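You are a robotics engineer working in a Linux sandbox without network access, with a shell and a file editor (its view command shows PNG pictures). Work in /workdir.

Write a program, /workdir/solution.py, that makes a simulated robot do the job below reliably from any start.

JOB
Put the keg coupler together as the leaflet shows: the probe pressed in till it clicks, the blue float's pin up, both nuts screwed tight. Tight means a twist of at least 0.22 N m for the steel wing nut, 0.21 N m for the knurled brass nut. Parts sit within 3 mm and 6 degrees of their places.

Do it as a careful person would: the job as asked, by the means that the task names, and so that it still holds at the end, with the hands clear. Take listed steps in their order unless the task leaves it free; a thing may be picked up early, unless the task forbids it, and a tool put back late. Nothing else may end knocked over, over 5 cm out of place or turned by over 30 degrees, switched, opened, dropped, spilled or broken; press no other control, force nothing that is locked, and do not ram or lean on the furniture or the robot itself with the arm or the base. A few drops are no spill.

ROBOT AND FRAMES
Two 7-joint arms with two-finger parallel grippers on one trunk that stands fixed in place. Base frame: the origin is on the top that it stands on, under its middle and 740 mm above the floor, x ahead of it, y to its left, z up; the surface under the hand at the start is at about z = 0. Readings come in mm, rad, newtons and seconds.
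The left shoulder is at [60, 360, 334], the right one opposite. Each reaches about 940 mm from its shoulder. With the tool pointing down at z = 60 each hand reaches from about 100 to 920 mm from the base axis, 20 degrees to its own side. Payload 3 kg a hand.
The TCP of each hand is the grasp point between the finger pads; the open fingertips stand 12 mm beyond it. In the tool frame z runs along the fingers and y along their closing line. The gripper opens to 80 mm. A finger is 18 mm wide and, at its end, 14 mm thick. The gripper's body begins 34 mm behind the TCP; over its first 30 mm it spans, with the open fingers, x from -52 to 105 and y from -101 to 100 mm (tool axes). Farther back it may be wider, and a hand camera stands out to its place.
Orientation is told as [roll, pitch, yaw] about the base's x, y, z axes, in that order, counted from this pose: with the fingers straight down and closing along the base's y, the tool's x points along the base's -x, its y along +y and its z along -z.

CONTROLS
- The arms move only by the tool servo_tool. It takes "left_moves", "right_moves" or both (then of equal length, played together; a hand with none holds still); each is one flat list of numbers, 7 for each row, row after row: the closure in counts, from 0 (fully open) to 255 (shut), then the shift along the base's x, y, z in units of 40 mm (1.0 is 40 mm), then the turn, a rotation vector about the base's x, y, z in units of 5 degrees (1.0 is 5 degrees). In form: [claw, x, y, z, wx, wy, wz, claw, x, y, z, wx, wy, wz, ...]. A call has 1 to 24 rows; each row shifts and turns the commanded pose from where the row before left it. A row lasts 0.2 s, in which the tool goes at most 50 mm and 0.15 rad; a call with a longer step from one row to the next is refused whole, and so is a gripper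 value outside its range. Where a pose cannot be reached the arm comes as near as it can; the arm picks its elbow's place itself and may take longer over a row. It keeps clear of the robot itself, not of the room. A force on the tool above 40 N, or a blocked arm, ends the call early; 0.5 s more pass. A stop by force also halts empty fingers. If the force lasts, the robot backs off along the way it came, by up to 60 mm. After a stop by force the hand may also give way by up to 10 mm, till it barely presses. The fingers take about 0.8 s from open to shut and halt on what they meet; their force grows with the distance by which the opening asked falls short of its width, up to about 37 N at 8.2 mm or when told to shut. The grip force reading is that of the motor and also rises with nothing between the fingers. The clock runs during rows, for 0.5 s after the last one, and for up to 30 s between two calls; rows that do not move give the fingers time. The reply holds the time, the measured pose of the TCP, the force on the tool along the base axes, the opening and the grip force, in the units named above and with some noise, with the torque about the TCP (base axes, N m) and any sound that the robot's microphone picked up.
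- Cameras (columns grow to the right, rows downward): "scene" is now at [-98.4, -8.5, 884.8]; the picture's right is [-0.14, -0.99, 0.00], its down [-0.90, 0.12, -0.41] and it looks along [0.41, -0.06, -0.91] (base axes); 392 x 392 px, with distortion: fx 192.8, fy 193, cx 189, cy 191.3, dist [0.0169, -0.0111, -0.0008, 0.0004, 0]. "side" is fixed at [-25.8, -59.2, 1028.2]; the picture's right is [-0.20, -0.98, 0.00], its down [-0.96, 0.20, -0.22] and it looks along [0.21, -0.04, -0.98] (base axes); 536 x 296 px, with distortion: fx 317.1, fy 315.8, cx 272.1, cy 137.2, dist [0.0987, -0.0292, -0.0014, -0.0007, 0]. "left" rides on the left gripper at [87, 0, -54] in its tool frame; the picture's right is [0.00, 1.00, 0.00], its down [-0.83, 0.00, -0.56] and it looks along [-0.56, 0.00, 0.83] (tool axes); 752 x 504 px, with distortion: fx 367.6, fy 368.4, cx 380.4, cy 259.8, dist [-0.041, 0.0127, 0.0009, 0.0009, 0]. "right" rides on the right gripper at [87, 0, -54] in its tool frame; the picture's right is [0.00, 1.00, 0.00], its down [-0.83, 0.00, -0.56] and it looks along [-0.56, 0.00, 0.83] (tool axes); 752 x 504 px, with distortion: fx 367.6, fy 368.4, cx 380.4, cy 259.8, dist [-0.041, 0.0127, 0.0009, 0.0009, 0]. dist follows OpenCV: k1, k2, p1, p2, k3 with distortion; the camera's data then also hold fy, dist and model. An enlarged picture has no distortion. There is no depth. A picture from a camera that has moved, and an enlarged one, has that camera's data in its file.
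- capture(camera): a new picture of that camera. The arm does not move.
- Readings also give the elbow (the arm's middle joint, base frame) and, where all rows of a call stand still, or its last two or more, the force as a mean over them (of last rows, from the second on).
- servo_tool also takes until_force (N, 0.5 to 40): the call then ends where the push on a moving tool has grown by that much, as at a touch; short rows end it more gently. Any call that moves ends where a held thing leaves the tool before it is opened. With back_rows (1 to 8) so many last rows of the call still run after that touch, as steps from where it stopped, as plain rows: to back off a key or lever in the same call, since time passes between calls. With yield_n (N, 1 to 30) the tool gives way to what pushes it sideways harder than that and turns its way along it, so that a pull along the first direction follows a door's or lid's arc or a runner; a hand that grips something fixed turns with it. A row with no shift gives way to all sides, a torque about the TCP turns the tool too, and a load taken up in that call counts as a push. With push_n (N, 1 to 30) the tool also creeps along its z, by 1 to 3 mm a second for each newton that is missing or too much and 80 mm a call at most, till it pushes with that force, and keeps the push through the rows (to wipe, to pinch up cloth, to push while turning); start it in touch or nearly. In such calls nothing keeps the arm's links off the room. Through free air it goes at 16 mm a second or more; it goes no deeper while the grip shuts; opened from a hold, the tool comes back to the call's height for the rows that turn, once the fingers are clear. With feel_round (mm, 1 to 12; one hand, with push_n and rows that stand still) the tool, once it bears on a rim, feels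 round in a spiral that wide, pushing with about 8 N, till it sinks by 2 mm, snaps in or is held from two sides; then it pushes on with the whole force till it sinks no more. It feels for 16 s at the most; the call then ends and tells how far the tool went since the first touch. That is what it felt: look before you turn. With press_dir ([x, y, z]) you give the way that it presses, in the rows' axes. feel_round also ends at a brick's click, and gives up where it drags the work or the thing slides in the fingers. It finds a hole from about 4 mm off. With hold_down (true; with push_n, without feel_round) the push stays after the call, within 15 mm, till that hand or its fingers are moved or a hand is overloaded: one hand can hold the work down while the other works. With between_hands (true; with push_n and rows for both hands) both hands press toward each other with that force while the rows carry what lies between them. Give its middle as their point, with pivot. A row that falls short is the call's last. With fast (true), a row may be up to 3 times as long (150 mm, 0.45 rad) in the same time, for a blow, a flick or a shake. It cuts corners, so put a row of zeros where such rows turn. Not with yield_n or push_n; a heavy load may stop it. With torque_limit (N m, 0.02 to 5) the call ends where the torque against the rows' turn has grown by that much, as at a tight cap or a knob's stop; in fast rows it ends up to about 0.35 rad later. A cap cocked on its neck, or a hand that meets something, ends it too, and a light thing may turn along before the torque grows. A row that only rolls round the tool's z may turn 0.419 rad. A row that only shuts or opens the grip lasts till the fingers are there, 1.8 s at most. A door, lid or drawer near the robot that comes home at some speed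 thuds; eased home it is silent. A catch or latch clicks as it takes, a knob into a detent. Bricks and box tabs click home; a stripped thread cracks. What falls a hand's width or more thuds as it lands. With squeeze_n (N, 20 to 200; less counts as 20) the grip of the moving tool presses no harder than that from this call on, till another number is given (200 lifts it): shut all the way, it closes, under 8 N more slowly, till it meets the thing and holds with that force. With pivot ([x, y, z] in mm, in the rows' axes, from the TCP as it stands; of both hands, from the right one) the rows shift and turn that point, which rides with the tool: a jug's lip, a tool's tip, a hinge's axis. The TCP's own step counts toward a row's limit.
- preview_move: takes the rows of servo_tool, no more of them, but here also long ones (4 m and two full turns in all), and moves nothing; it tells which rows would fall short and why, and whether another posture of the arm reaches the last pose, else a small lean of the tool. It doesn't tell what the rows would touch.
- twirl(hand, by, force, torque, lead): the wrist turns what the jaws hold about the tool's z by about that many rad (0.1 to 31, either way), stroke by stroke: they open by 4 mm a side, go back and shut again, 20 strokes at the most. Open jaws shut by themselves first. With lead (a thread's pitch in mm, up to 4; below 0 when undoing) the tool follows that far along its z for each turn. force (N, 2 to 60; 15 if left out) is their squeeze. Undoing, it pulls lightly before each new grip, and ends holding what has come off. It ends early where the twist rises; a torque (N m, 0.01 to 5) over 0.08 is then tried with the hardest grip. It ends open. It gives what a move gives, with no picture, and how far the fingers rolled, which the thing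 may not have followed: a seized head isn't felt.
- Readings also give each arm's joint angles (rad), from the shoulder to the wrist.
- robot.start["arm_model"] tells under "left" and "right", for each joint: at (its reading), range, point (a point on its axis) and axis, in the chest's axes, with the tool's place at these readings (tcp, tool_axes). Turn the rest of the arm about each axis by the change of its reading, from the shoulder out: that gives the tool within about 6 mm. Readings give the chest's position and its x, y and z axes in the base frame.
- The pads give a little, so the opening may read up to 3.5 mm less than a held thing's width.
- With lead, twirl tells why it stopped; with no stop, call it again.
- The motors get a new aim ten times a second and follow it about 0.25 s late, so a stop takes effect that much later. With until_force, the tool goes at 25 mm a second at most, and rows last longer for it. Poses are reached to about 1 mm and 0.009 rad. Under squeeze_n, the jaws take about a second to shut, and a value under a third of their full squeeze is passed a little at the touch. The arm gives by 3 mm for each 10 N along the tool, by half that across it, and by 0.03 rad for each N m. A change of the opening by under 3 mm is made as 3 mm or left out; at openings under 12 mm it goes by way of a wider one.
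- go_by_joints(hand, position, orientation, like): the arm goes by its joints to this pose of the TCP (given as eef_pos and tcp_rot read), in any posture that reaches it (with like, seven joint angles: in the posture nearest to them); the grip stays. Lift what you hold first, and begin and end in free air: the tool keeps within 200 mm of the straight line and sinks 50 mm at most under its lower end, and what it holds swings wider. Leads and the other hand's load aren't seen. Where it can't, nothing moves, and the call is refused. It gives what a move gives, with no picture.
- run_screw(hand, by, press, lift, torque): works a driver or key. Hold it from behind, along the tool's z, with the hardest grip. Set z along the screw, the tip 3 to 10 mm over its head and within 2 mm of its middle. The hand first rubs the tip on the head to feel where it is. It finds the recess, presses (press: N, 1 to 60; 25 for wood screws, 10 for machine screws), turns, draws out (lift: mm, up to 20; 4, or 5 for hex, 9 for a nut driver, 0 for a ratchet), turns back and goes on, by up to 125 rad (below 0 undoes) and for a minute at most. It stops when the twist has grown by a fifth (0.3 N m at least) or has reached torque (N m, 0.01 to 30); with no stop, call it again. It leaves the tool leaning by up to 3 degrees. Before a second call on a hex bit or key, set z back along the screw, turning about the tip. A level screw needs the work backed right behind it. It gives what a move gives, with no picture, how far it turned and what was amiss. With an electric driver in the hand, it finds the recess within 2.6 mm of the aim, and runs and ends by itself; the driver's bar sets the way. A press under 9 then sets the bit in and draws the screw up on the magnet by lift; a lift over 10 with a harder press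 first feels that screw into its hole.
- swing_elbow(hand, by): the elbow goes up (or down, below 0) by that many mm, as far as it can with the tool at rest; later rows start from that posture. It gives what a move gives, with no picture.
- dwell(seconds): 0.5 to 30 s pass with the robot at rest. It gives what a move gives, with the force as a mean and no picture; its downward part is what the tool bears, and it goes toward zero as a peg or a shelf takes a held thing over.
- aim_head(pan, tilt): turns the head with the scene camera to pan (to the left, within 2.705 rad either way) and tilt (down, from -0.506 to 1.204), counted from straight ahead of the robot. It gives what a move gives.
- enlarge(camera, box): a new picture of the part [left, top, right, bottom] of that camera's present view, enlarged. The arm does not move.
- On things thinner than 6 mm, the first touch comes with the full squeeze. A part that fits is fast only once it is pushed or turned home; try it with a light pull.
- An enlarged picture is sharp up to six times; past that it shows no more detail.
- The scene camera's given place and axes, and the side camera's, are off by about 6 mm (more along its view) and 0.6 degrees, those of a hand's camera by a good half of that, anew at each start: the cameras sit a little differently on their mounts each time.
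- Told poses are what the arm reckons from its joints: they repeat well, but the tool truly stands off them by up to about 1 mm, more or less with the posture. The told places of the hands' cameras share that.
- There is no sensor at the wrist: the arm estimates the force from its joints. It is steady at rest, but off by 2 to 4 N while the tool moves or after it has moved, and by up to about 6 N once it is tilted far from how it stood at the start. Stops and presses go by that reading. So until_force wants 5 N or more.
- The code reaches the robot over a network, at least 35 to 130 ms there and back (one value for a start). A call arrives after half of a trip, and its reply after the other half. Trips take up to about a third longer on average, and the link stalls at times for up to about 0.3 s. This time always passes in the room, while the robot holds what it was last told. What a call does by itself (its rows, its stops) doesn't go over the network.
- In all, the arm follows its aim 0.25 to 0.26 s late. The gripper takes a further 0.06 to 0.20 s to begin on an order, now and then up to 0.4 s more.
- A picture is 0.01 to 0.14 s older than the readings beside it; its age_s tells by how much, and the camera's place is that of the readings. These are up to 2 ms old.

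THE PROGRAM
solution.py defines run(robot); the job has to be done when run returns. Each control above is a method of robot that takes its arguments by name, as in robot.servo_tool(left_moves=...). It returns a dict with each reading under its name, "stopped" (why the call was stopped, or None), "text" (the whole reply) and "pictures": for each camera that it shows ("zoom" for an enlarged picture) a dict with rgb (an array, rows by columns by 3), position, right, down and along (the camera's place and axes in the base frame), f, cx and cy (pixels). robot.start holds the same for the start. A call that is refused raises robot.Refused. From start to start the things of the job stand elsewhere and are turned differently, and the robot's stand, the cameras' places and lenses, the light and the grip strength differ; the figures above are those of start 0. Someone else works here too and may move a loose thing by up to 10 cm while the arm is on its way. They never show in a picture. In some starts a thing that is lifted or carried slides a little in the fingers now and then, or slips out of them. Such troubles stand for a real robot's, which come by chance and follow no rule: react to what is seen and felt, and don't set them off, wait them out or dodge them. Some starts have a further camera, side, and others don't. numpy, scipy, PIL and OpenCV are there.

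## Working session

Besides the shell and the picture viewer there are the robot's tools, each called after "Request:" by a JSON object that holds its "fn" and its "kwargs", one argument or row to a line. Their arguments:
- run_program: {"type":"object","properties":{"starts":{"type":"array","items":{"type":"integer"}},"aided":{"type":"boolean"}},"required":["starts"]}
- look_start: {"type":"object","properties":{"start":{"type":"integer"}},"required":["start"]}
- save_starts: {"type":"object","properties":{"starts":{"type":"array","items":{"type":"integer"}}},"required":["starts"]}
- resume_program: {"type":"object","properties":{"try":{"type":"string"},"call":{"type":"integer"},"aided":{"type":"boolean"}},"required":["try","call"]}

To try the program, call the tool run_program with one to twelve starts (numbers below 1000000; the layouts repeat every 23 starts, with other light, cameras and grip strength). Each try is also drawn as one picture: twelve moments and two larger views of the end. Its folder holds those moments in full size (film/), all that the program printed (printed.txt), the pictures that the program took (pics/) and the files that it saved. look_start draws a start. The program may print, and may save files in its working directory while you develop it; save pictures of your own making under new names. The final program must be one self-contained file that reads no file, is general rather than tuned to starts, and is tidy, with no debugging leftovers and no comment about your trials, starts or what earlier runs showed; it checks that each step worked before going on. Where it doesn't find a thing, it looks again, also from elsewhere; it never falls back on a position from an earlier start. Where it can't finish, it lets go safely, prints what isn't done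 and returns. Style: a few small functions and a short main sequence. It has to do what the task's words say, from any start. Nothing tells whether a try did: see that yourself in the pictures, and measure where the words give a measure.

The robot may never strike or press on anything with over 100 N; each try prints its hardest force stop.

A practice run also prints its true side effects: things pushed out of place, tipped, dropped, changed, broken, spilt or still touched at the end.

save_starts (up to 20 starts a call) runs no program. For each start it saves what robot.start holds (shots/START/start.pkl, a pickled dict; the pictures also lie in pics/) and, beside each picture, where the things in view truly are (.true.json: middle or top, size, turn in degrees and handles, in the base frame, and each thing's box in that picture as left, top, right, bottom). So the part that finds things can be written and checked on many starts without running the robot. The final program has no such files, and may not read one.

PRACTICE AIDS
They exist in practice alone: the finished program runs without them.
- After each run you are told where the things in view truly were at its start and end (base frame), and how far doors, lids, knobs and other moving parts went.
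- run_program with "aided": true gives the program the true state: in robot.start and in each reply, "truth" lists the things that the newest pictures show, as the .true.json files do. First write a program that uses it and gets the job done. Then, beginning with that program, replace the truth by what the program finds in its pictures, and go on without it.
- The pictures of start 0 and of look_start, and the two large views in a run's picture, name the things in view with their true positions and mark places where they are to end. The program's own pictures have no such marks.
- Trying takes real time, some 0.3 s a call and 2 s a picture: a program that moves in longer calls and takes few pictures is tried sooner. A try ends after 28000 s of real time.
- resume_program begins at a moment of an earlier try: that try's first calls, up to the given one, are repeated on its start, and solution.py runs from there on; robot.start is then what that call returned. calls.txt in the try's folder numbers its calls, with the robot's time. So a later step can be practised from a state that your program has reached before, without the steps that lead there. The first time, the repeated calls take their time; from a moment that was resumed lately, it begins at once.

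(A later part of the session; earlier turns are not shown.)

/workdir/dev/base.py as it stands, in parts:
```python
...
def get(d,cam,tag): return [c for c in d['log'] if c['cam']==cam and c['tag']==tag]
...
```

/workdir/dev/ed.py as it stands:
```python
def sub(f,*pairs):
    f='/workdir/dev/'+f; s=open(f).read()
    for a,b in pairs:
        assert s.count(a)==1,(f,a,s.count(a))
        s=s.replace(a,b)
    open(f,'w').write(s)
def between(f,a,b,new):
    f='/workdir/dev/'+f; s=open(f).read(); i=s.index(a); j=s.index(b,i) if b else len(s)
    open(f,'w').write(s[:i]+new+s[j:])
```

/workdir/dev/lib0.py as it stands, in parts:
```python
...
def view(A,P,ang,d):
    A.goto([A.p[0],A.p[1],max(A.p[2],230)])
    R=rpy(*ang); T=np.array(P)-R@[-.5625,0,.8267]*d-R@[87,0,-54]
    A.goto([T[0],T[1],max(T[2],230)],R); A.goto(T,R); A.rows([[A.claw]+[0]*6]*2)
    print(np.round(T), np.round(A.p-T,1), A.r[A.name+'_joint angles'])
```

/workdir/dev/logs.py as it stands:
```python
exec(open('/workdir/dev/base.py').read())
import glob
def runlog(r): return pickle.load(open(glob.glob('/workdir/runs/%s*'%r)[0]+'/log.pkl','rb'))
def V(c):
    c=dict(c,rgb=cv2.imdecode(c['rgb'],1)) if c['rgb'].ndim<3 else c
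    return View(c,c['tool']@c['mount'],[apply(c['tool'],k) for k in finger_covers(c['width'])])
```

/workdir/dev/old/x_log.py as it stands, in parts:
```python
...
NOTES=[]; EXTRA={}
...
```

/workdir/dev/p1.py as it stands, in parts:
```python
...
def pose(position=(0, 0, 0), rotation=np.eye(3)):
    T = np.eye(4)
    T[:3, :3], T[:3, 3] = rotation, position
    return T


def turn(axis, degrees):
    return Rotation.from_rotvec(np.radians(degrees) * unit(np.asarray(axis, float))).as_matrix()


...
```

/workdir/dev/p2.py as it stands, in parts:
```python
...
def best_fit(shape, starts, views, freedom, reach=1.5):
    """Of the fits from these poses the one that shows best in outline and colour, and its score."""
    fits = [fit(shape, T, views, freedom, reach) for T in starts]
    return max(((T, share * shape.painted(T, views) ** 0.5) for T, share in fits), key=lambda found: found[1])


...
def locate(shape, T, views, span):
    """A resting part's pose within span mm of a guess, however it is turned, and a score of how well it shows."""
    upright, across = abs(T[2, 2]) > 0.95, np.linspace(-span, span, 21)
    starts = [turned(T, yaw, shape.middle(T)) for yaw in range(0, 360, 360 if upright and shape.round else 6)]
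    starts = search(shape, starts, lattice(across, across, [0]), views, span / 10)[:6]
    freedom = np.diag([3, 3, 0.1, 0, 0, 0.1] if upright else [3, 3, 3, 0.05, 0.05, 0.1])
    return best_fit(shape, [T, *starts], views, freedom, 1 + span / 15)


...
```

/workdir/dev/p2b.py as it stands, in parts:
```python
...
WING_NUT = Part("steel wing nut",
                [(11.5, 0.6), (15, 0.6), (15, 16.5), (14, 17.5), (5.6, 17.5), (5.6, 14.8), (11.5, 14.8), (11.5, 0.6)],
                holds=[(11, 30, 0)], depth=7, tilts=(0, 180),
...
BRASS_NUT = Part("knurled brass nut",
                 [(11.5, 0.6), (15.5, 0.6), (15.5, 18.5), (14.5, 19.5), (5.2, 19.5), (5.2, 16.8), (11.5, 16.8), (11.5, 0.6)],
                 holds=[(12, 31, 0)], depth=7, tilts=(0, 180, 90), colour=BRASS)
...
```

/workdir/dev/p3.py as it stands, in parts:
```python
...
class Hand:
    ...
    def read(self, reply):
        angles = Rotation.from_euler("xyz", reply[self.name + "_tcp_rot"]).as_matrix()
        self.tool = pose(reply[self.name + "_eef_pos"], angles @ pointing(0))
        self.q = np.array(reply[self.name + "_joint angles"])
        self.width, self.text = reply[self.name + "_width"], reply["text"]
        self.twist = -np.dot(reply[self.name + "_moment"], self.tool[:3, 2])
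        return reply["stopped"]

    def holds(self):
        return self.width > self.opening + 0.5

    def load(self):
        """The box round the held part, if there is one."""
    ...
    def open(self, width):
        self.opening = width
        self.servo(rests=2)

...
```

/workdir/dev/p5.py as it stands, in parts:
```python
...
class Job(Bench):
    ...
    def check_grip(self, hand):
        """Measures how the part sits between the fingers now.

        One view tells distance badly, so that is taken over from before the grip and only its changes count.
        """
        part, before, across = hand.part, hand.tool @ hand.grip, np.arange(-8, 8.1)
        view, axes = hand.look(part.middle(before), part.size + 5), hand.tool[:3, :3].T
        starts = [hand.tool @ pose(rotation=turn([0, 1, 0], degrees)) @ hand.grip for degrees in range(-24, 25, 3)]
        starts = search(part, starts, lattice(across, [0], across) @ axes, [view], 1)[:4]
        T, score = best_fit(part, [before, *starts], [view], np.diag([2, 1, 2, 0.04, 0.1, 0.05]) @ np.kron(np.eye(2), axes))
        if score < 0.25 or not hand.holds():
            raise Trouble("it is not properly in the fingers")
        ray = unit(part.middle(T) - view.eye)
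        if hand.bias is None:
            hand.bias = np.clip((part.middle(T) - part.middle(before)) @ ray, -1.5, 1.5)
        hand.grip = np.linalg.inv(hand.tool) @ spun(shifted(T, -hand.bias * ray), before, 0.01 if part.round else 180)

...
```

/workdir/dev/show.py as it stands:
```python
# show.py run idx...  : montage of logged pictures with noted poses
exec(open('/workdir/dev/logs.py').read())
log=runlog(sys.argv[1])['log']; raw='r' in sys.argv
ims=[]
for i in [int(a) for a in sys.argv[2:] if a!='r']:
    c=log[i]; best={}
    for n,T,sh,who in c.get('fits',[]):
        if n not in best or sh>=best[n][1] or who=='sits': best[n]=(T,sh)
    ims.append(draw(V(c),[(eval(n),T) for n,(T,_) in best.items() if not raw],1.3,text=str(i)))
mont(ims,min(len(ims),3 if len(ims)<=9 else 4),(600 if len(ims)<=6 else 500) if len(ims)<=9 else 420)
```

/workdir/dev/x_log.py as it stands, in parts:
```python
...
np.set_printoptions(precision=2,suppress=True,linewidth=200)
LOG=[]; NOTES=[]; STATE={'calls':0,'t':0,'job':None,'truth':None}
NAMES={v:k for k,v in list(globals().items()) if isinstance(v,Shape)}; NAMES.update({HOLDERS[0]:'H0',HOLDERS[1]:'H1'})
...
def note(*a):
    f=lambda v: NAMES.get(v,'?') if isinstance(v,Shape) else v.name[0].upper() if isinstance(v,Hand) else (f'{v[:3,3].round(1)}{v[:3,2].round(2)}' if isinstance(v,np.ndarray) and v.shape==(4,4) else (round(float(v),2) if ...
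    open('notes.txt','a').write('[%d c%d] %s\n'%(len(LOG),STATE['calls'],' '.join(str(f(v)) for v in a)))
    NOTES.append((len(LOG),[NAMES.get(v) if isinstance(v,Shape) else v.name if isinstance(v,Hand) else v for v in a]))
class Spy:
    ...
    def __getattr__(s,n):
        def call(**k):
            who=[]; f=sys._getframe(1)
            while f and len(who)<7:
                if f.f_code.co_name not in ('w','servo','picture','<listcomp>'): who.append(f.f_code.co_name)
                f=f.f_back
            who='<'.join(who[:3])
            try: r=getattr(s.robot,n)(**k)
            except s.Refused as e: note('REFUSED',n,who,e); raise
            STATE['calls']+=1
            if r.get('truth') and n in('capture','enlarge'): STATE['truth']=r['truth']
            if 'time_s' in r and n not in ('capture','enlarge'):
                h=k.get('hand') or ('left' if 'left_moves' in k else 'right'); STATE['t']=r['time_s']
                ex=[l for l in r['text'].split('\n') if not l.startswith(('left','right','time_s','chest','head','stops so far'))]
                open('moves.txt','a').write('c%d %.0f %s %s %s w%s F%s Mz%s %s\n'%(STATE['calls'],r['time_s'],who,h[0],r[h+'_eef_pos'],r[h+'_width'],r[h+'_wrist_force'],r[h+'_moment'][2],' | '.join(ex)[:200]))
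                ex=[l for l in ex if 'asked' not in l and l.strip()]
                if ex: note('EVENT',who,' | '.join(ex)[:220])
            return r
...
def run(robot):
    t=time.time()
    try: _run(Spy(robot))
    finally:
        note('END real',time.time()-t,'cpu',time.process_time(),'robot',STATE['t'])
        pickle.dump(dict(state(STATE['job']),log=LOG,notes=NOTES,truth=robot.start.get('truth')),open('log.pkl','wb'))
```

View /tmp/m.png

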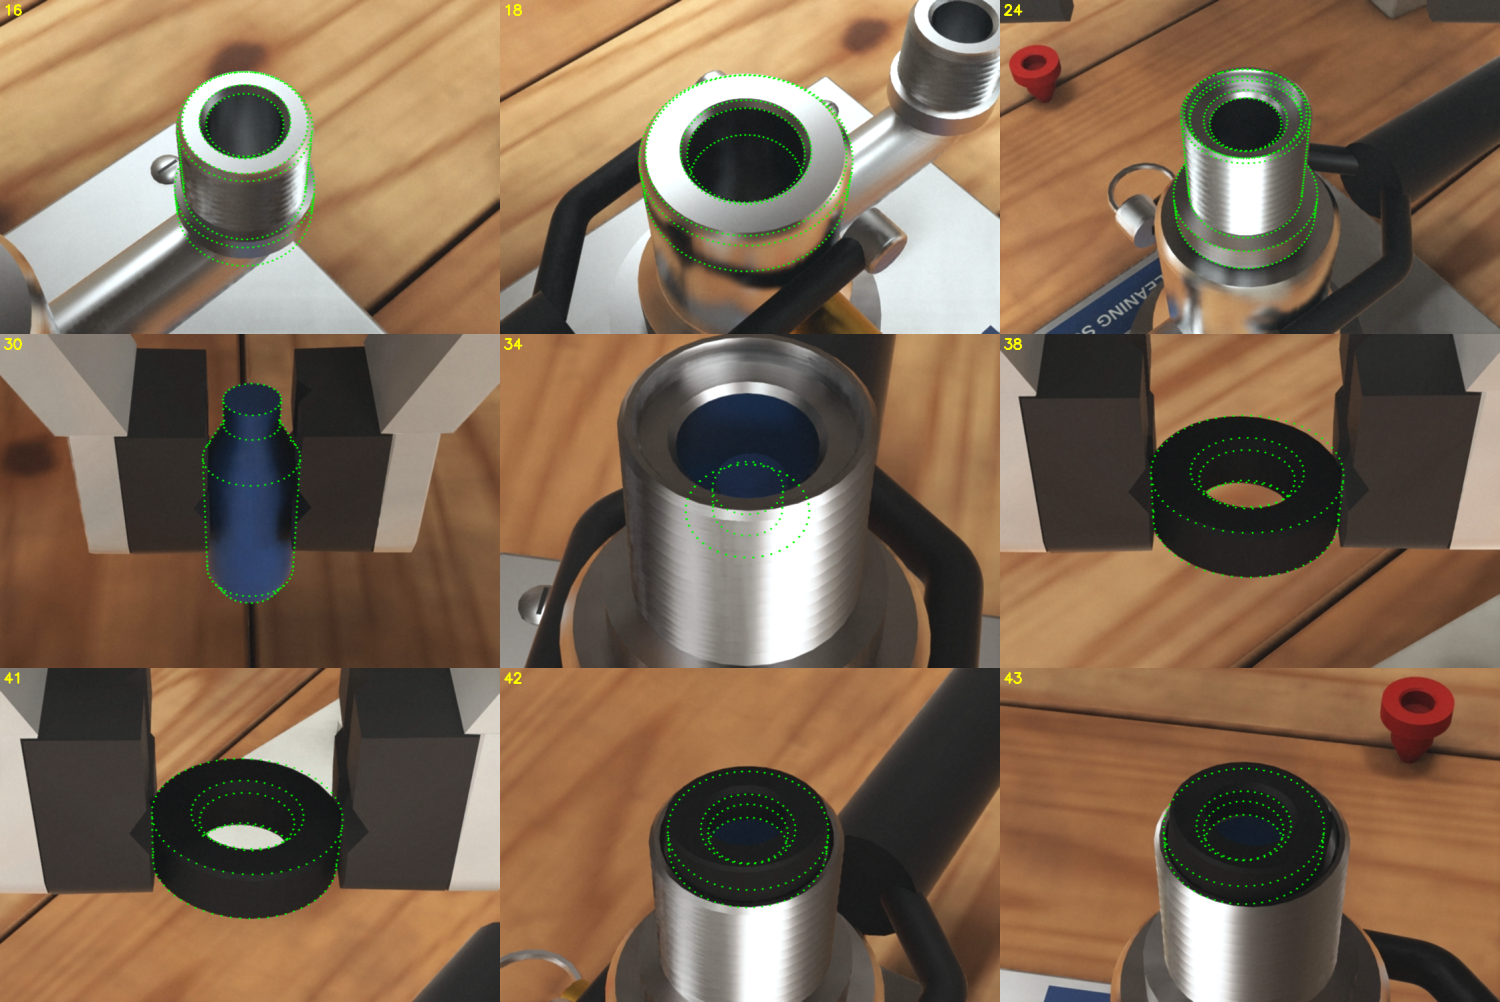

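```bash
cd /workdir/dev; sed -i 's/^import glob/import glob\nclass Refused(Exception): pass/' logs.py; sed -i "s/NAMES.get(v) if isinstance(v,Shape) else v.name if isinstance(v,Hand) else v for v in a/NAMES.get(v) if isinstance(v,Shape) else v.name if isinstance(v,Hand) else str(v) if isinstance(v,Exception) else v for v in a/" x_log.py; OMP_NUM_THREADS=1 python3 show.py 025 37 57 84 16 17 35
```

```text
(no output)
```

View /tmp/m.png

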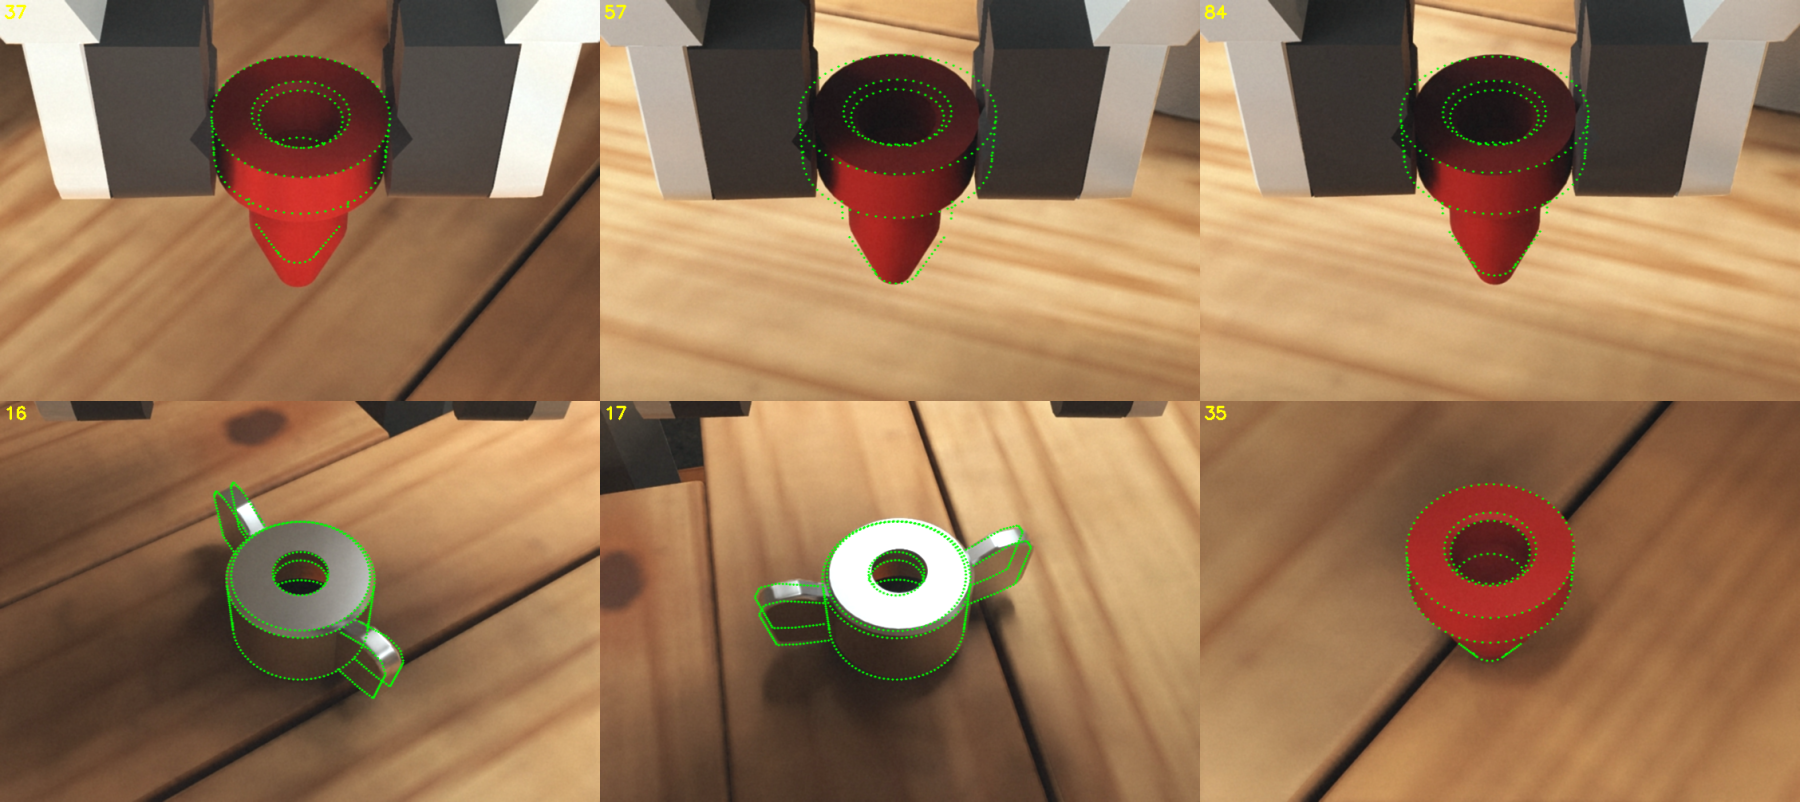

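```bash
cd /workdir/dev; cat > /tmp/p.py <<'EOF'
exec(open('/workdir/dev/ed.py').read())
sub('p3.py',("""    def holds(self):
        return self.width > self.opening + 0.5
""",'''    def holds(self):
        """Whether something may be between the fingers; their opening does not tell that of a soft part."""
        return self.width > self.opening + 3 or self.part is not None and self.part.soft
'''))
sub('p5.py',("""        starts = [hand.tool @ pose(rotation=turn([0, 1, 0], degrees))""","""        if part.soft and hand.width > 1.5 * part.radius:
            squash = np.diag([1, min(hand.width / 2 / part.radius, 1), 1, 1])
            view.matrix = view.matrix @ hand.tool @ squash @ np.linalg.inv(hand.tool)
        starts = [hand.tool @ pose(rotation=turn([0, 1, 0], degrees))"""))
sub('p2.py',("np.diag([3, 3, 0.1, 0, 0, 0.1] if upright","np.diag([3, 3, 1 if views[1:] else 0.1, 0, 0, 0.1] if upright"))
sub('p2b.py',("[(11.5, 0.6), (15, 0.6), (15, 16.5), (14, 17.5), (5.6, 17.5), (5.6, 14.8), (11.5, 14.8), (11.5, 0.6)]","[(11.5, 0), (14, 0), (15, 0.8), (15, 16.5), (14, 17.5), (5.6, 17.5), (5.6, 14.8), (11.5, 14.8), (11.5, 0)]"),
 ("[(11.5, 0.6), (15.5, 0.6), (15.5, 18.5), (14.5, 19.5), (5.2, 19.5), (5.2, 16.8), (11.5, 16.8), (11.5, 0.6)]","[(11.5, 0), (14.5, 0), (15.5, 0.8), (15.5, 18.5), (14.5, 19.5), (5.2, 19.5), (5.2, 16.8), (11.5, 16.8), (11.5, 0)]"))
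EOF
python3 /tmp/p.py; cat > /tmp/t.py <<'EOF'
exec(open('/workdir/dev/logs.py').read())
for run in ('024','025'):
    log=runlog(run)['log']
    for i,c in enumerate(log):
        f=[x for x in c.get('fits',[]) if x[3]=='take']
        if f and not [x for x in log[i-1].get('fits',[]) if x[3]=='take']:
            vs=[V(d) for d in log[i:i+2] if [x for x in d.get('fits',[]) if x[3]=='take']]
            n,T,sh,_=f[0]; T2,s2=locate(eval(n),T,vs,8)
            print(run,i,n,len(vs),'%.2f -> %.2f'%(sh,s2),T2[:3,3],(T2-T)[:3,3])
        f=[x for x in c.get('fits',[]) if x[3]=='check_grip' and x[0] in('VALVE','SEAL')]
        if f:
            n,T,sh,_=f[0]; p=eval(n); v=V(c); axes=c['tool'][:3,:3].T
            v.matrix=v.matrix@c['tool']@np.diag([1,min(c['width']/2/p.radius,1),1,1])@np.linalg.inv(c['tool'])
            T2,s2=best_fit(p,[T,c['tool']@pose([0,0,p.depth+p.holds[0][0]],np.diag([-1,1,-1]))],[v],np.diag([2, 1, 2, 0.04, 0.1, 0.05]) @ np.kron(np.eye(2), axes))
            G=np.linalg.inv(c['tool'])@T2
            print('   grip',i,n,c['width'],'%.2f -> %.2f'%(sh,s2),G[:3,3],G[:3,2])
EOF
OMP_NUM_THREADS=1 python3 /tmp/t.py
```

```text
024 20 PROBE 2 0.55 -> 0.55 [167.73  73.    10.18] [-0.01 -0.02  0.01]
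024 28 FLOAT 2 0.41 -> 0.59 [312.78 250.     0.84] [ 0.   -0.01  0.77]
024 36 SEAL 2 0.38 -> 0.39 [216.33 143.75  25.54] [-0.02  0.01 -0.08]
   grip 38 SEAL 17.3 0.40 -> 0.46 [-0.42  0.17 12.59] [-0.02 -0.05 -1.  ]
   grip 41 SEAL 17.3 0.57 -> 0.53 [-0.27  0.15 12.5 ] [-0.02 -0.06 -1.  ]
025 0 SEAL 2 0.37 -> 0.42 [216.14 143.64  25.05] [-0.19  0.01 -0.55]
   grip 2 SEAL 17.3 0.54 -> 0.46 [-0.27 -0.11 14.44] [-0.02  0.   -1.  ]
   grip 5 SEAL 17.3 0.60 -> 0.53 [-0.13 -0.09 14.33] [-0.03  0.   -1.  ]
025 8 STEEL_TAIL 2 0.53 -> 0.58 [ 313.68 -279.77   21.25] [-0.03 -0.07 -0.22]
025 16 WING_NUT 2 0.29 -> 0.51 [476.16 118.81   0.7 ] [-0.62  0.43  1.18]
025 26 WING_NUT 1 0.60 -> 0.62 [475.56 118.72  -0.35] [ 0.04 -0.01  0.09]
025 35 VALVE 2 0.40 -> 0.58 [177.72 -28.83   0.73] [ 0.22 -0.29  0.63]
   grip 37 VALVE 16.6 0.38 -> 0.58 [ 1.13  0.22 25.39] [ 0.   -0.01 -1.  ]
025 45 VALVE 2 0.43 -> 0.49 [177.78 -28.74   0.63] [-0.09  0.15  0.47]
   grip 47 VALVE 16.6 0.42 -> 0.57 [ 0.67 -0.14 25.61] [-0.01  0.01 -1.  ]
025 55 VALVE 2 0.58 -> 0.56 [177.83 -27.79   0.31] [0.03 0.04 0.12]
   grip 57 VALVE 15.7 0.26 -> 0.56 [ 0.61  0.2  25.26] [ 0.   -0.01 -1.  ]
025 65 VALVE 2 0.64 -> 0.62 [178.17 -25.72   0.46] [0.06 0.02 0.13]
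   grip 67 VALVE 16.6 0.38 -> 0.57 [ 0.45  0.38 25.55] [-0.01 -0.02 -1.  ]
025 82 VALVE 2 0.40 -> 0.59 [177.56 -24.53   0.88] [0.01 0.53 0.83]
   grip 84 VALVE 15.4 0.24 -> 0.56 [ 0.2  -0.23 26.05] [-0.    0.01 -1.  ]
025 96 VALVE 1 0.68 -> 0.64 [178.61 -19.66   3.05] [ 0.   -0.   -0.01]
   grip 97 VALVE 17.0 0.44 -> 0.48 [ 3.98  0.01 27.08] [-0.24 -0.   -0.97]
```

```bash
cd /workdir/dev; ./res 025 245 mount VALVE
```

```text
(no output)
```

Request:
{"fn": "resume_program", "kwargs": {
  "try": "025_start5",
  "call": 390,
  "aided": true
}}

```text
start 5: the program ran to its end; ended at 1038 s after 239 calls; force stops 0; side effects: none; picture: runs/026_start5/film.png
truly, at the start (base frame, mm): blue check float middle [313.0, 250.0, 13.0], turned -28.0 degrees; black seal middle [216.0, 144.0, 28.0], turned 81.0 degrees; steel hose tail middle [314.0, -280.0, 43.0], turned 99.0 degrees; red gas valve middle [178.0, -29.0, 10.0], turned 103.0 degrees; brass hose tail middle [322.0, -329.0, 39.0], turned 99.0 degrees; steel probe middle [200.0, 46.0, 13.0], turned -145.0 degrees; steel wing nut middle [476.0, 119.0, 10.0], turned 5.0 degrees; knurled brass nut middle [450.0, -256.0, 10.0], turned 63.0 degrees; leaflet middle [612.0, -263.0, 133.0], turned -92.0 degrees; beer parts holder middle [224.0, 193.0, 16.0], turned -99.0 degrees; gas parts holder middle [314.0, -280.0, 17.0], turned -81.0 degrees; black linen tray middle [440.0, -660.0, 18.0], turned -90.0 degrees
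truly, at the end (base frame, mm): black seal middle [330.0, -50.0, 124.0], turned 82.0 degrees; steel hose tail middle [330.0, -50.0, 144.0], turned 110.0 degrees; red gas valve middle [331.0, -110.0, 85.0], turned 97.0 degrees; brass hose tail middle [330.0, -110.0, 109.0], turned 107.0 degrees; steel probe middle [330.0, -50.0, 82.0], turned -36.0 degrees; steel wing nut middle [330.0, -50.0, 126.0], turned -124.0 degrees; knurled brass nut middle [330.0, -110.0, 92.0], turned 3.0 degrees
Done.
```

```bash
cd /workdir/runs/026_start5; cut -c1-200 notes.txt; grep tighten moves.txt | awk '{print $1,$2,$5,$6,$7,$8,$9,$10,$11,$12,$13,$14,$15,$16}' | tail -32
```

```text
[0 c0] STEP mount VALVE t 0
[0 c2] plan take L 2.66 [178.3 -28.1  26.5][ 0.  0. -1.] w 33.0 t 0.0
[2 c10] take loc VALVE [178.  -28.9   0.8][0. 0. 1.] d[-0.3 -0.8  0.7] v2 0.52 p0.72 err[-0.   0.1  0.8] tilt0
[3 c17] grip VALVE L [ 0.6 -0.1 27.4][-0.02  0.   -1.  ] d[0.2 0.4 0.3] bias -0.78 w 16.6 [0.61] err[-0.4  0.3  0.1] tilt1
[3 c17] plan put L 4.62 [ 330.2 -110.   105.4][-0.01  0.01 -1.  ] w 26.6 t 0
[5 c24] check_base fit PORT [ 329.6 -109.5    0.7][ 0. -0.  1.] d[-0.5  0.5  0.7] v2 0.62 p0.85 
[6 c25] grip VALVE L [ 0.7 -0.1 27.4][-0.01  0.   -1.  ] d[ 0.1  0.  -0. ] bias -0.78 w 16.6 [0.58] err[-0.3 -0.3  0.1] tilt0
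[6 c30] insert VALVE entry 90.0 depth 75.0 off [ 0.6 -0.2] foot 75.6 calls 5
[7 c36] sits fit VALVE.crown [ 330.5 -110.3   76.2][-0.    0.01  1.  ] d[ 0.4 -0.8  1.2] v1 0.63 p0.75 err[ 0.5 -0.2  1.2] tilt0
[7 c36] STEP mount BRASS_TAIL t 700.4
[7 c38] plan take L 1.42 [ 323.  -327.6   49.3][ 0.  0. -1.] w 23.2 t 0.0
[9 c45] take loc BRASS_TAIL [ 321.8 -328.9   21.1][0. 0. 1.] d[-1.2 -1.3 -0.2] v2 0.45 p0.40 err[-0.2  0.1  0.9] tilt0
[10 c52] grip BRASS_TAIL L [-0.2 -0.1 28.3][ 0.01  0.   -1.  ] d[-0.  -0.1 -0.1] bias 0.46 w 8.0 [0.53] err[-0.3  0.6  1.2] tilt0
[10 c52] plan put L 0.62 [ 330.4 -110.1  122.3][ 0.   -0.01 -1.  ] w 18.0 t 0
[12 c60] check_base fit VALVE.crown [ 330.4 -110.2   75.8][-0.    0.01  1.  ] d[-0.   0.1 -0.4] v2 0.64 p0.75 err[ 0.4 -0.1  0.8] tilt0
[13 c61] grip BRASS_TAIL L [-0.2 -0.1 28.4][ 0.01  0.   -1.  ] d[-0.1  0.   0.1] bias 0.46 w 8.0 [0.5] err[-0.3  0.4  1.1] tilt1
[13 c68] insert BRASS_TAIL entry 95.79 depth 91.0 off [0.7 1.1] foot 91.42 calls 7
[15 c77] sits fit BRASS_TAIL.crown [ 330.8 -109.4   91.5][0.01 0.   1.  ] d[0.  0.  0.1] v2 0.42 p0.41 err[-0.1 -0.4  1.2] tilt0
[15 c77] STEP mount BRASS_NUT t 760.1
[15 c79] plan take L 1.92 [ 451.  -255.    18.5][ 0.  0. -1.] w 45.0 t 0.0
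[17 c87] take loc BRASS_NUT [ 449.4 -256.1    0.5][0. 0. 1.] d[-1.7 -1.2  1. ] v2 0.39 p0.39 err[-0.6 -0.1  0.3] tilt0
[18 c94] grip BRASS_NUT L [ 0.3  0.  18.7][-0.01 -0.   -1.  ] d[-0.1 -0.4 -0.1] bias -0.58 w 30.1 [0.56] err[ 0.1 -0.   0.2] tilt1
[18 c94] plan put L 1.65 [ 331.1 -109.5  109.2][ 0.   -0.01 -1.  ] w 40.1 t 0
[20 c100] check_base fit BRASS_TAIL.crown [ 330.9 -109.3   91.2][ 0. -0.  1.] d[-0.1  0.1 -0.3] v2 0.44 p0.50 err[-0.1 -0.3  1. ] tilt0
[21 c101] grip BRASS_NUT L [ 0.3  0.  18.7][-0.01 -0.   -1.  ] d[-0.  0. -0.] bias -0.58 w 30.1 [0.51] err[-0.1  0.1  0.9] tilt0
[21 c108] insert BRASS_NUT entry 128.72 depth 87.5 off [-0.4 -0.8] foot 88.86 calls 7
[23 c117] sits fit BRASS_NUT [ 329.9 -109.6   87.8][-0. -0.  1.] d[ 0.  0. -0.] v2 0.54 p0.65 err[-0.1  0.4  0.6] tilt0
[23 c117] STEP tighten BRASS_NUT t 824.4
[23 c119] plan tighten L 11.58 [ 329.9 -109.7  105. ][ 0.  0. -1.] w 44 t 90
[25 c233] sits fit BRASS_NUT [ 329.6 -109.7   82.3][ 0.01 -0.    1.  ] d[-0.  -0.  -0.1] v2 0.39 p0.56 err[-0.3  0.2  0.1] tilt0
[25 c233] STEP finish t 1027.3
[25 c239] END real 442.06 cpu 21.83 robot 1037.6
c194 968 [329.8, -109.9, 103.8] w43.8 F[0.6, -0.1, 0.7] Mz0.0    
c195 970 [329.5, -108.1, 107.0] w43.8 F[0.3, 0.3, 2.0] Mz0.05    
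c196 972 [329.7, -110.1, 105.7] w43.8 F[0.4, 0.3, 1.7] Mz-0.07    
c197 974 [329.8, -109.9, 105.6] w29.4 F[0.7, 1.0, 2.0] Mz-0.08    
c198 976 [329.8, -109.9, 105.4] w29.4 F[-0.7, 1.4, 3.5] Mz0.04    
c199 978 [330.0, -109.9, 105.1] w29.4 F[-1.6, -0.6, 4.8] Mz0.03    
c200 979 [330.0, -109.9, 105.0] w29.4 F[-0.4, 1.6, 6.2] Mz0.17    
c201 980 [329.9, -109.7, 103.8] w43.5 F[0.3, 0.8, 2.9] Mz0.16    
c202 983 [330.1, -109.8, 104.8] w43.5 F[0.7, 0.1, 1.2] Mz-0.06    
c203 985 [330.4, -109.6, 104.6] w43.5 F[0.2, -0.9, 0.2] Mz0.05    
c204 986 [330.2, -110.0, 104.8] w29.4 F[-0.3, -1.8, 0.5] Mz0.03    
c205 987 [330.2, -110.0, 104.7] w29.4 F[0.9, -2.0, 0.2] Mz0.01    
c206 988 [330.1, -110.1, 104.7] w29.4 F[3.4, -5.6, 0.3] Mz0.03    
c207 990 [330.0, -110.2, 104.6] w29.4 F[2.7, -7.8, 1.2] Mz-0.02    
c208 992 [329.8, -110.1, 104.5] w29.4 F[1.0, -7.8, 1.4] Mz-0.04    
c209 993 [329.7, -110.1, 104.4] w29.4 F[2.3, -8.5, 1.8] Mz-0.01    
c210 995 [329.7, -110.1, 104.3] w43.5 F[0.0, -0.4, 1.7] Mz-0.04    
c211 997 [329.3, -106.8, 106.0] w43.5 F[1.5, 0.2, 1.2] Mz0.0    
c212 999 [330.5, -109.4, 105.5] w43.5 F[0.3, -0.2, 0.1] Mz-0.05    
c213 1001 [330.5, -110.2, 105.5] w29.4 F[0.8, -2.5, 0.7] Mz-0.06    
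c214 1002 [330.3, -110.5, 105.3] w29.4 F[3.5, -3.9, 0.4] Mz0.16    
c215 1003 [330.2, -110.5, 105.3] w29.4 F[3.1, -4.8, 0.5] Mz0.11    
c216 1004 [329.9, -110.0, 105.2] w29.8 F[1.8, -4.3, 1.0] Mz0.28    
c217 1005 [329.8, -108.8, 105.2] w30.1 F[1.6, -2.3, 4.2] Mz0.31    
c218 1006 [329.9, -108.4, 105.0] w30.4 F[1.8, 1.3, 5.0] Mz0.21    
c219 1007 [330.1, -109.2, 104.8] w30.4 F[1.5, 1.8, 3.8] Mz0.16    
c220 1008 [329.8, -110.2, 104.8] w30.1 F[2.3, 0.9, 3.9] Mz0.12    
c221 1009 [329.8, -110.1, 104.5] w29.8 F[2.7, -0.9, 4.2] Mz0.17    
c222 1010 [329.7, -109.6, 104.2] w30.1 F[1.5, -0.1, 4.2] Mz0.44    
c223 1010 [329.7, -109.7, 104.2] w30.4 F[1.8, 1.6, 3.4] Mz0.39    
c224 1012 [329.0, -109.4, 102.7] w44.2 F[-0.5, 0.5, 1.4] Mz0.09    
c225 1014 [330.7, -109.7, 150.6] w44.2 F[0.4, -1.0, 0.3] Mz-0.06    
```

View /workdir/runs/026_start5/film.png

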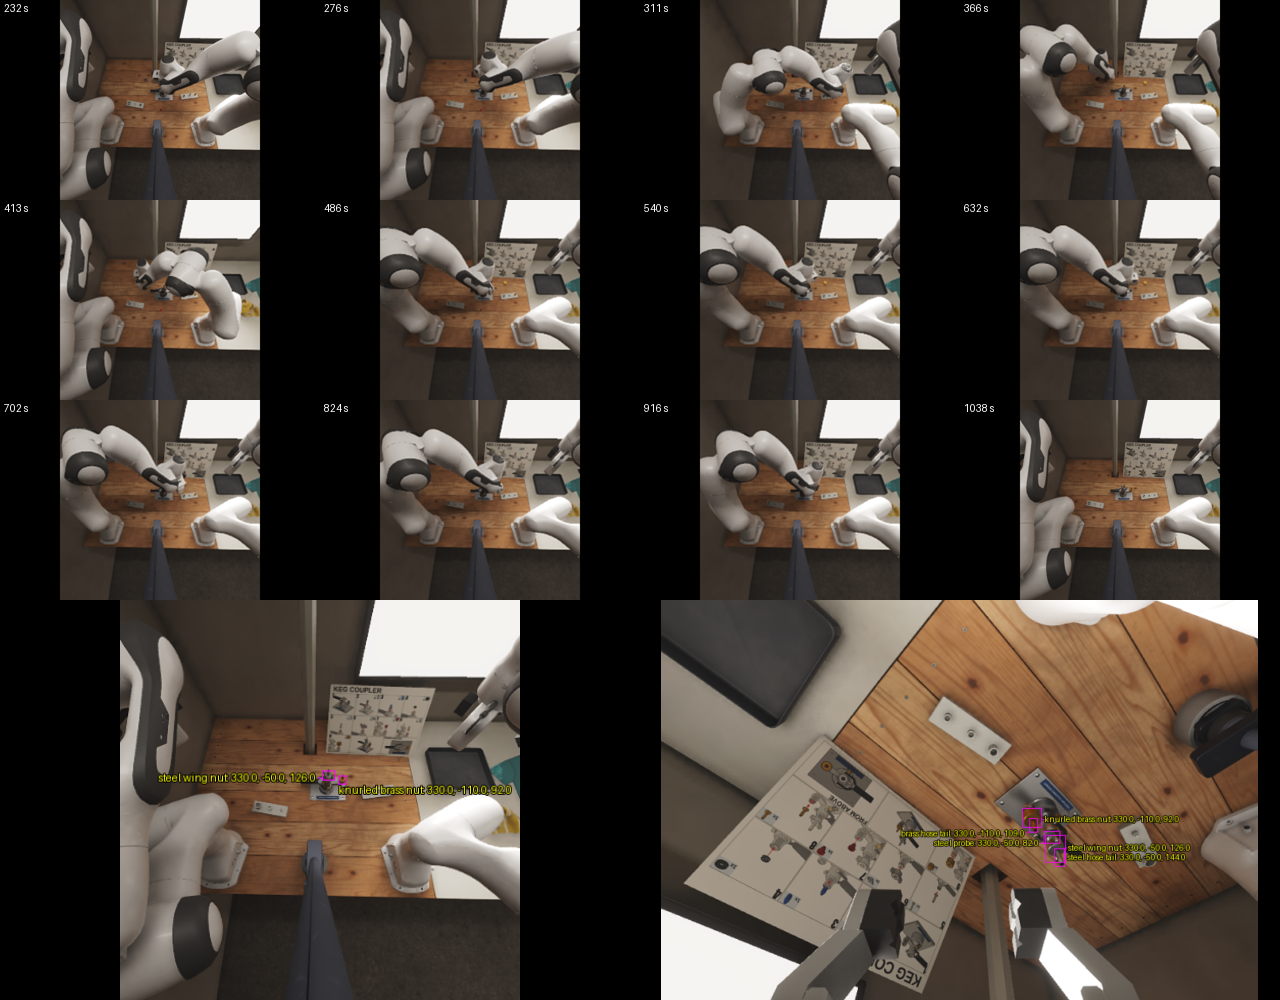

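```bash
cd /workdir/dev; python3 - <<'EOF'
exec(open('/workdir/dev/ed.py').read())
sub('x_log.py',("            try: r=getattr(s.robot,n)(**k)","            t0=time.time()\n            try: r=getattr(s.robot,n)(**k)"),
("            STATE['calls']+=1\n","            STATE['calls']+=1; REAL[n]=REAL.get(n,np.zeros(2))+[1,time.time()-t0]\n"),
("LOG=[]; NOTES=[];","REAL={}; LOG=[]; NOTES=[];"),
("'robot',STATE['t'])","'robot',STATE['t'],{k:v.round().tolist() for k,v in REAL.items()})"),
("'c%d %.0f %s %s %s w%s F%s Mz%s %s\\n'%(STATE['calls'],r['time_s'],","'c%d %.0f r%.1f %s %s %s w%s F%s Mz%s %s\\n'%(STATE['calls'],r['time_s'],time.time()-t0,"))
EOF
./mk x_log.py; ls ../runs/026_start5/pics | wc -l; ls ../runs/026_start5/pics | head -8; nproc
```

```text
50
445_zoom.json
445_zoom.png
447_zoom.json
447_zoom.png
456_zoom.json
456_zoom.png
460_zoom.json
460_zoom.png
2
```

Request:
{"fn": "run_program", "kwargs": {
  "starts": [1,2,4,11],
  "aided": true
}}

```text
start 1: the program ran to its end; ended at 144 s after 92 calls; force stops 0; side effects: none; picture: runs/027_start1/film.png
truly, at the start (base frame, mm): blue check float middle [332.0, 271.0, 13.0], turned 3.0 degrees; black seal middle [132.0, 81.0, 28.0], turned 86.0 degrees; steel hose tail middle [195.0, -144.0, 43.0], turned 71.0 degrees; red gas valve middle [353.0, -316.0, 10.0], turned -3.0 degrees; brass hose tail middle [179.0, -191.0, 39.0], turned 71.0 degrees; steel probe middle [151.0, 245.0, 13.0], turned 154.0 degrees; steel wing nut middle [335.0, 188.0, 10.0], turned -93.0 degrees; knurled brass nut middle [378.0, 100.0, 10.0], turned 173.0 degrees; leaflet middle [526.0, -237.0, 133.0], turned -84.0 degrees
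truly, at the end (base frame, mm): blue check float middle [332.0, 271.0, 13.0], turned 3.0 degrees; black seal middle [132.0, 81.0, 28.0], turned 86.0 degrees; steel hose tail middle [195.0, -144.0, 43.0], turned 71.0 degrees; red gas valve middle [353.0, -316.0, 10.0], turned -3.0 degrees; brass hose tail middle [179.0, -191.0, 39.0], turned 71.0 degrees; steel probe middle [151.0, 245.0, 13.0], turned 154.0 degrees; steel wing nut middle [335.0, 188.0, 10.0], turned -93.0 degrees; knurled brass nut middle [378.0, 100.0, 10.0], turned 173.0 degrees
mount steel probe - something is in the way of the fingers
mount steel probe - it found no way there; nothing moved
mount steel probe - no free way for the right arm
mount steel probe - no free way for the right arm
mount steel probe - it found no way there; nothing moved
mount steel probe - it found no way there; nothing moved
Not done: mount steel probe, press steel probe, mount blue float, mount black seal, mount steel hose tail, mount steel wing nut, tighten steel wing nut, mount red valve, mount brass hose tail, mount knurled brass nut, tighten knurled brass nut

start 2: the program ran to its end; ended at 463 s after 272 calls; force stops 0; side effects: none; picture: runs/027_start2/film.png
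truly, at the start (base frame, mm): blue check float middle [428.0, 92.0, 13.0], turned -34.0 degrees; black seal middle [281.0, 136.0, 28.0], turned 107.0 degrees; steel hose tail middle [247.0, -264.0, 43.0], turned 122.0 degrees; red gas valve middle [235.0, -46.0, 10.0], turned 11.0 degrees; brass hose tail middle [274.0, -307.0, 39.0], turned 122.0 degrees; steel probe middle [429.0, 40.0, 13.0], turned 40.0 degrees; steel wing nut middle [431.0, 206.0, 10.0], turned -136.0 degrees; knurled brass nut middle [365.0, -238.0, 10.0], turned -25.0 degrees; leaflet middle [550.0, -249.0, 133.0], turned -91.0 degrees; black linen tray middle [440.0, -660.0, 18.0], turned -90.0 degrees; beer parts holder middle [266.0, 183.0, 16.0], turned -73.0 degrees
truly, at the end (base frame, mm): blue check float middle [330.0, -50.0, 103.0], turned -39.0 degrees; black seal middle [364.0, 300.0, 3.0], turned 17.0 degrees; steel hose tail middle [247.0, -264.0, 43.0], turned 122.0 degrees; red gas valve middle [235.0, -46.0, 10.0], turned 11.0 degrees; brass hose tail middle [274.0, -307.0, 39.0], turned 122.0 degrees; steel probe middle [330.0, -50.0, 82.0], turned -159.0 degrees; steel wing nut middle [431.0, 206.0, 10.0], turned -136.0 degrees; knurled brass nut middle [365.0, -238.0, 10.0], turned -25.0 degrees
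mount steel probe - it found no way there; nothing moved
mount blue float - there is no room for a hand
mount blue float - there is no room for a hand
mount black seal - it is not where it was
mount black seal - it found no way there; nothing moved
mount black seal - it found no way there; nothing moved
mount black seal - it found no way there; nothing moved
mount black seal - it found no way there; nothing moved
mount black seal - it found no way there; nothing moved
Not done: mount black seal, mount steel hose tail, mount steel wing nut, tighten steel wing nut, mount red valve, mount brass hose tail, mount knurled brass nut, tighten knurled brass nut

start 4: the program ran to its end; ended at 1351 s after 794 calls; force stops 0; side effects: none; picture: runs/027_start4/film.png
truly, at the start (base frame, mm): blue check float middle [484.0, 56.0, 13.0], turned -13.0 degrees; steel hose tail middle [335.0, -237.0, 43.0], turned 64.0 degrees; red gas valve middle [437.0, -204.0, 10.0], turned -121.0 degrees; brass hose tail middle [313.0, -282.0, 39.0], turned 64.0 degrees; steel probe middle [215.0, -23.0, 13.0], turned 159.0 degrees; steel wing nut middle [318.0, 79.0, 10.0], turned -117.0 degrees; knurled brass nut middle [433.0, -276.0, 10.0], turned -98.0 degrees; leaflet middle [595.0, -263.0, 133.0], turned -95.0 degrees; gas parts holder middle [335.0, -237.0, 17.0], turned -116.0 degrees; beer parts holder middle [289.0, 221.0, 16.0], turned -56.0 degrees; black linen tray middle [490.0, -660.0, 18.0], turned -90.0 degrees
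truly, at the end (base frame, mm): blue check float middle [380.0, -50.0, 103.0], turned 156.0 degrees; black seal middle [380.0, -50.0, 124.0], turned -23.0 degrees; steel hose tail middle [381.0, -50.0, 144.0], turned -36.0 degrees; red gas valve middle [380.0, -110.0, 85.0], turned -144.0 degrees; brass hose tail middle [380.0, -109.0, 109.0], turned 98.0 degrees; steel probe middle [380.0, -50.0, 82.0], turned 55.0 degrees; steel wing nut middle [380.0, -50.0, 126.0], turned 40.0 degrees; knurled brass nut middle [380.0, -110.0, 92.0], turned -124.0 degrees
mount steel probe - it is not to be seen
mount blue float - it is not properly in the fingers
tighten steel wing nut - stopped in row 5 (right hand): the held thing left the tool; the commanded pose is now the measured one
Done.

start 11: the program ran to its end; ended at 722 s after 423 calls; force stops 1, the hardest at 40 N; side effects: none; picture: runs/027_start11/film.png
truly, at the start (base frame, mm): blue check float middle [219.0, 53.0, 6.0], turned -148.0 degrees; black seal middle [191.0, 103.0, 28.0], turned 123.0 degrees; steel hose tail middle [154.0, -195.0, 43.0], turned 97.0 degrees; red gas valve middle [179.0, 0.0, 10.0], turned -177.0 degrees; brass hose tail middle [160.0, -245.0, 39.0], turned 97.0 degrees; steel probe middle [82.0, 135.0, 13.0], turned -113.0 degrees; steel wing nut middle [335.0, 181.0, 10.0], turned -64.0 degrees; knurled brass nut middle [334.0, -250.0, 10.0], turned 119.0 degrees; leaflet middle [528.0, -256.0, 133.0], turned -91.0 degrees
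truly, at the end (base frame, mm): blue check float middle [330.0, -49.0, 103.0], turned -20.0 degrees; black seal middle [332.0, -49.0, 126.0], turned 84.0 degrees; steel hose tail middle [171.0, -290.0, 8.0], turned -21.0 degrees; red gas valve middle [179.0, 0.0, 10.0], turned -177.0 degrees; brass hose tail middle [160.0, -245.0, 39.0], turned 97.0 degrees; steel probe middle [330.0, -50.0, 82.0], turned -85.0 degrees; steel wing nut middle [424.0, 175.0, 15.0], turned -101.0 degrees; knurled brass nut middle [334.0, -250.0, 10.0], turned 119.0 degrees
mount steel probe - stopped in row 2 (right hand): the held thing left the tool; the commanded pose is now the measured one
mount steel wing nut - the right arm was stopped on its way
mount steel wing nut - it found no way there; nothing moved
mount steel wing nut - it is not to be seen
mount steel wing nut - it found no way there; nothing moved
mount steel wing nut - the right arm was stopped on its way
mount steel wing nut - it is not to be seen
Not done: mount steel wing nut, tighten steel wing nut, mount red valve, mount brass hose tail, mount knurled brass nut, tighten knurled brass nut
```

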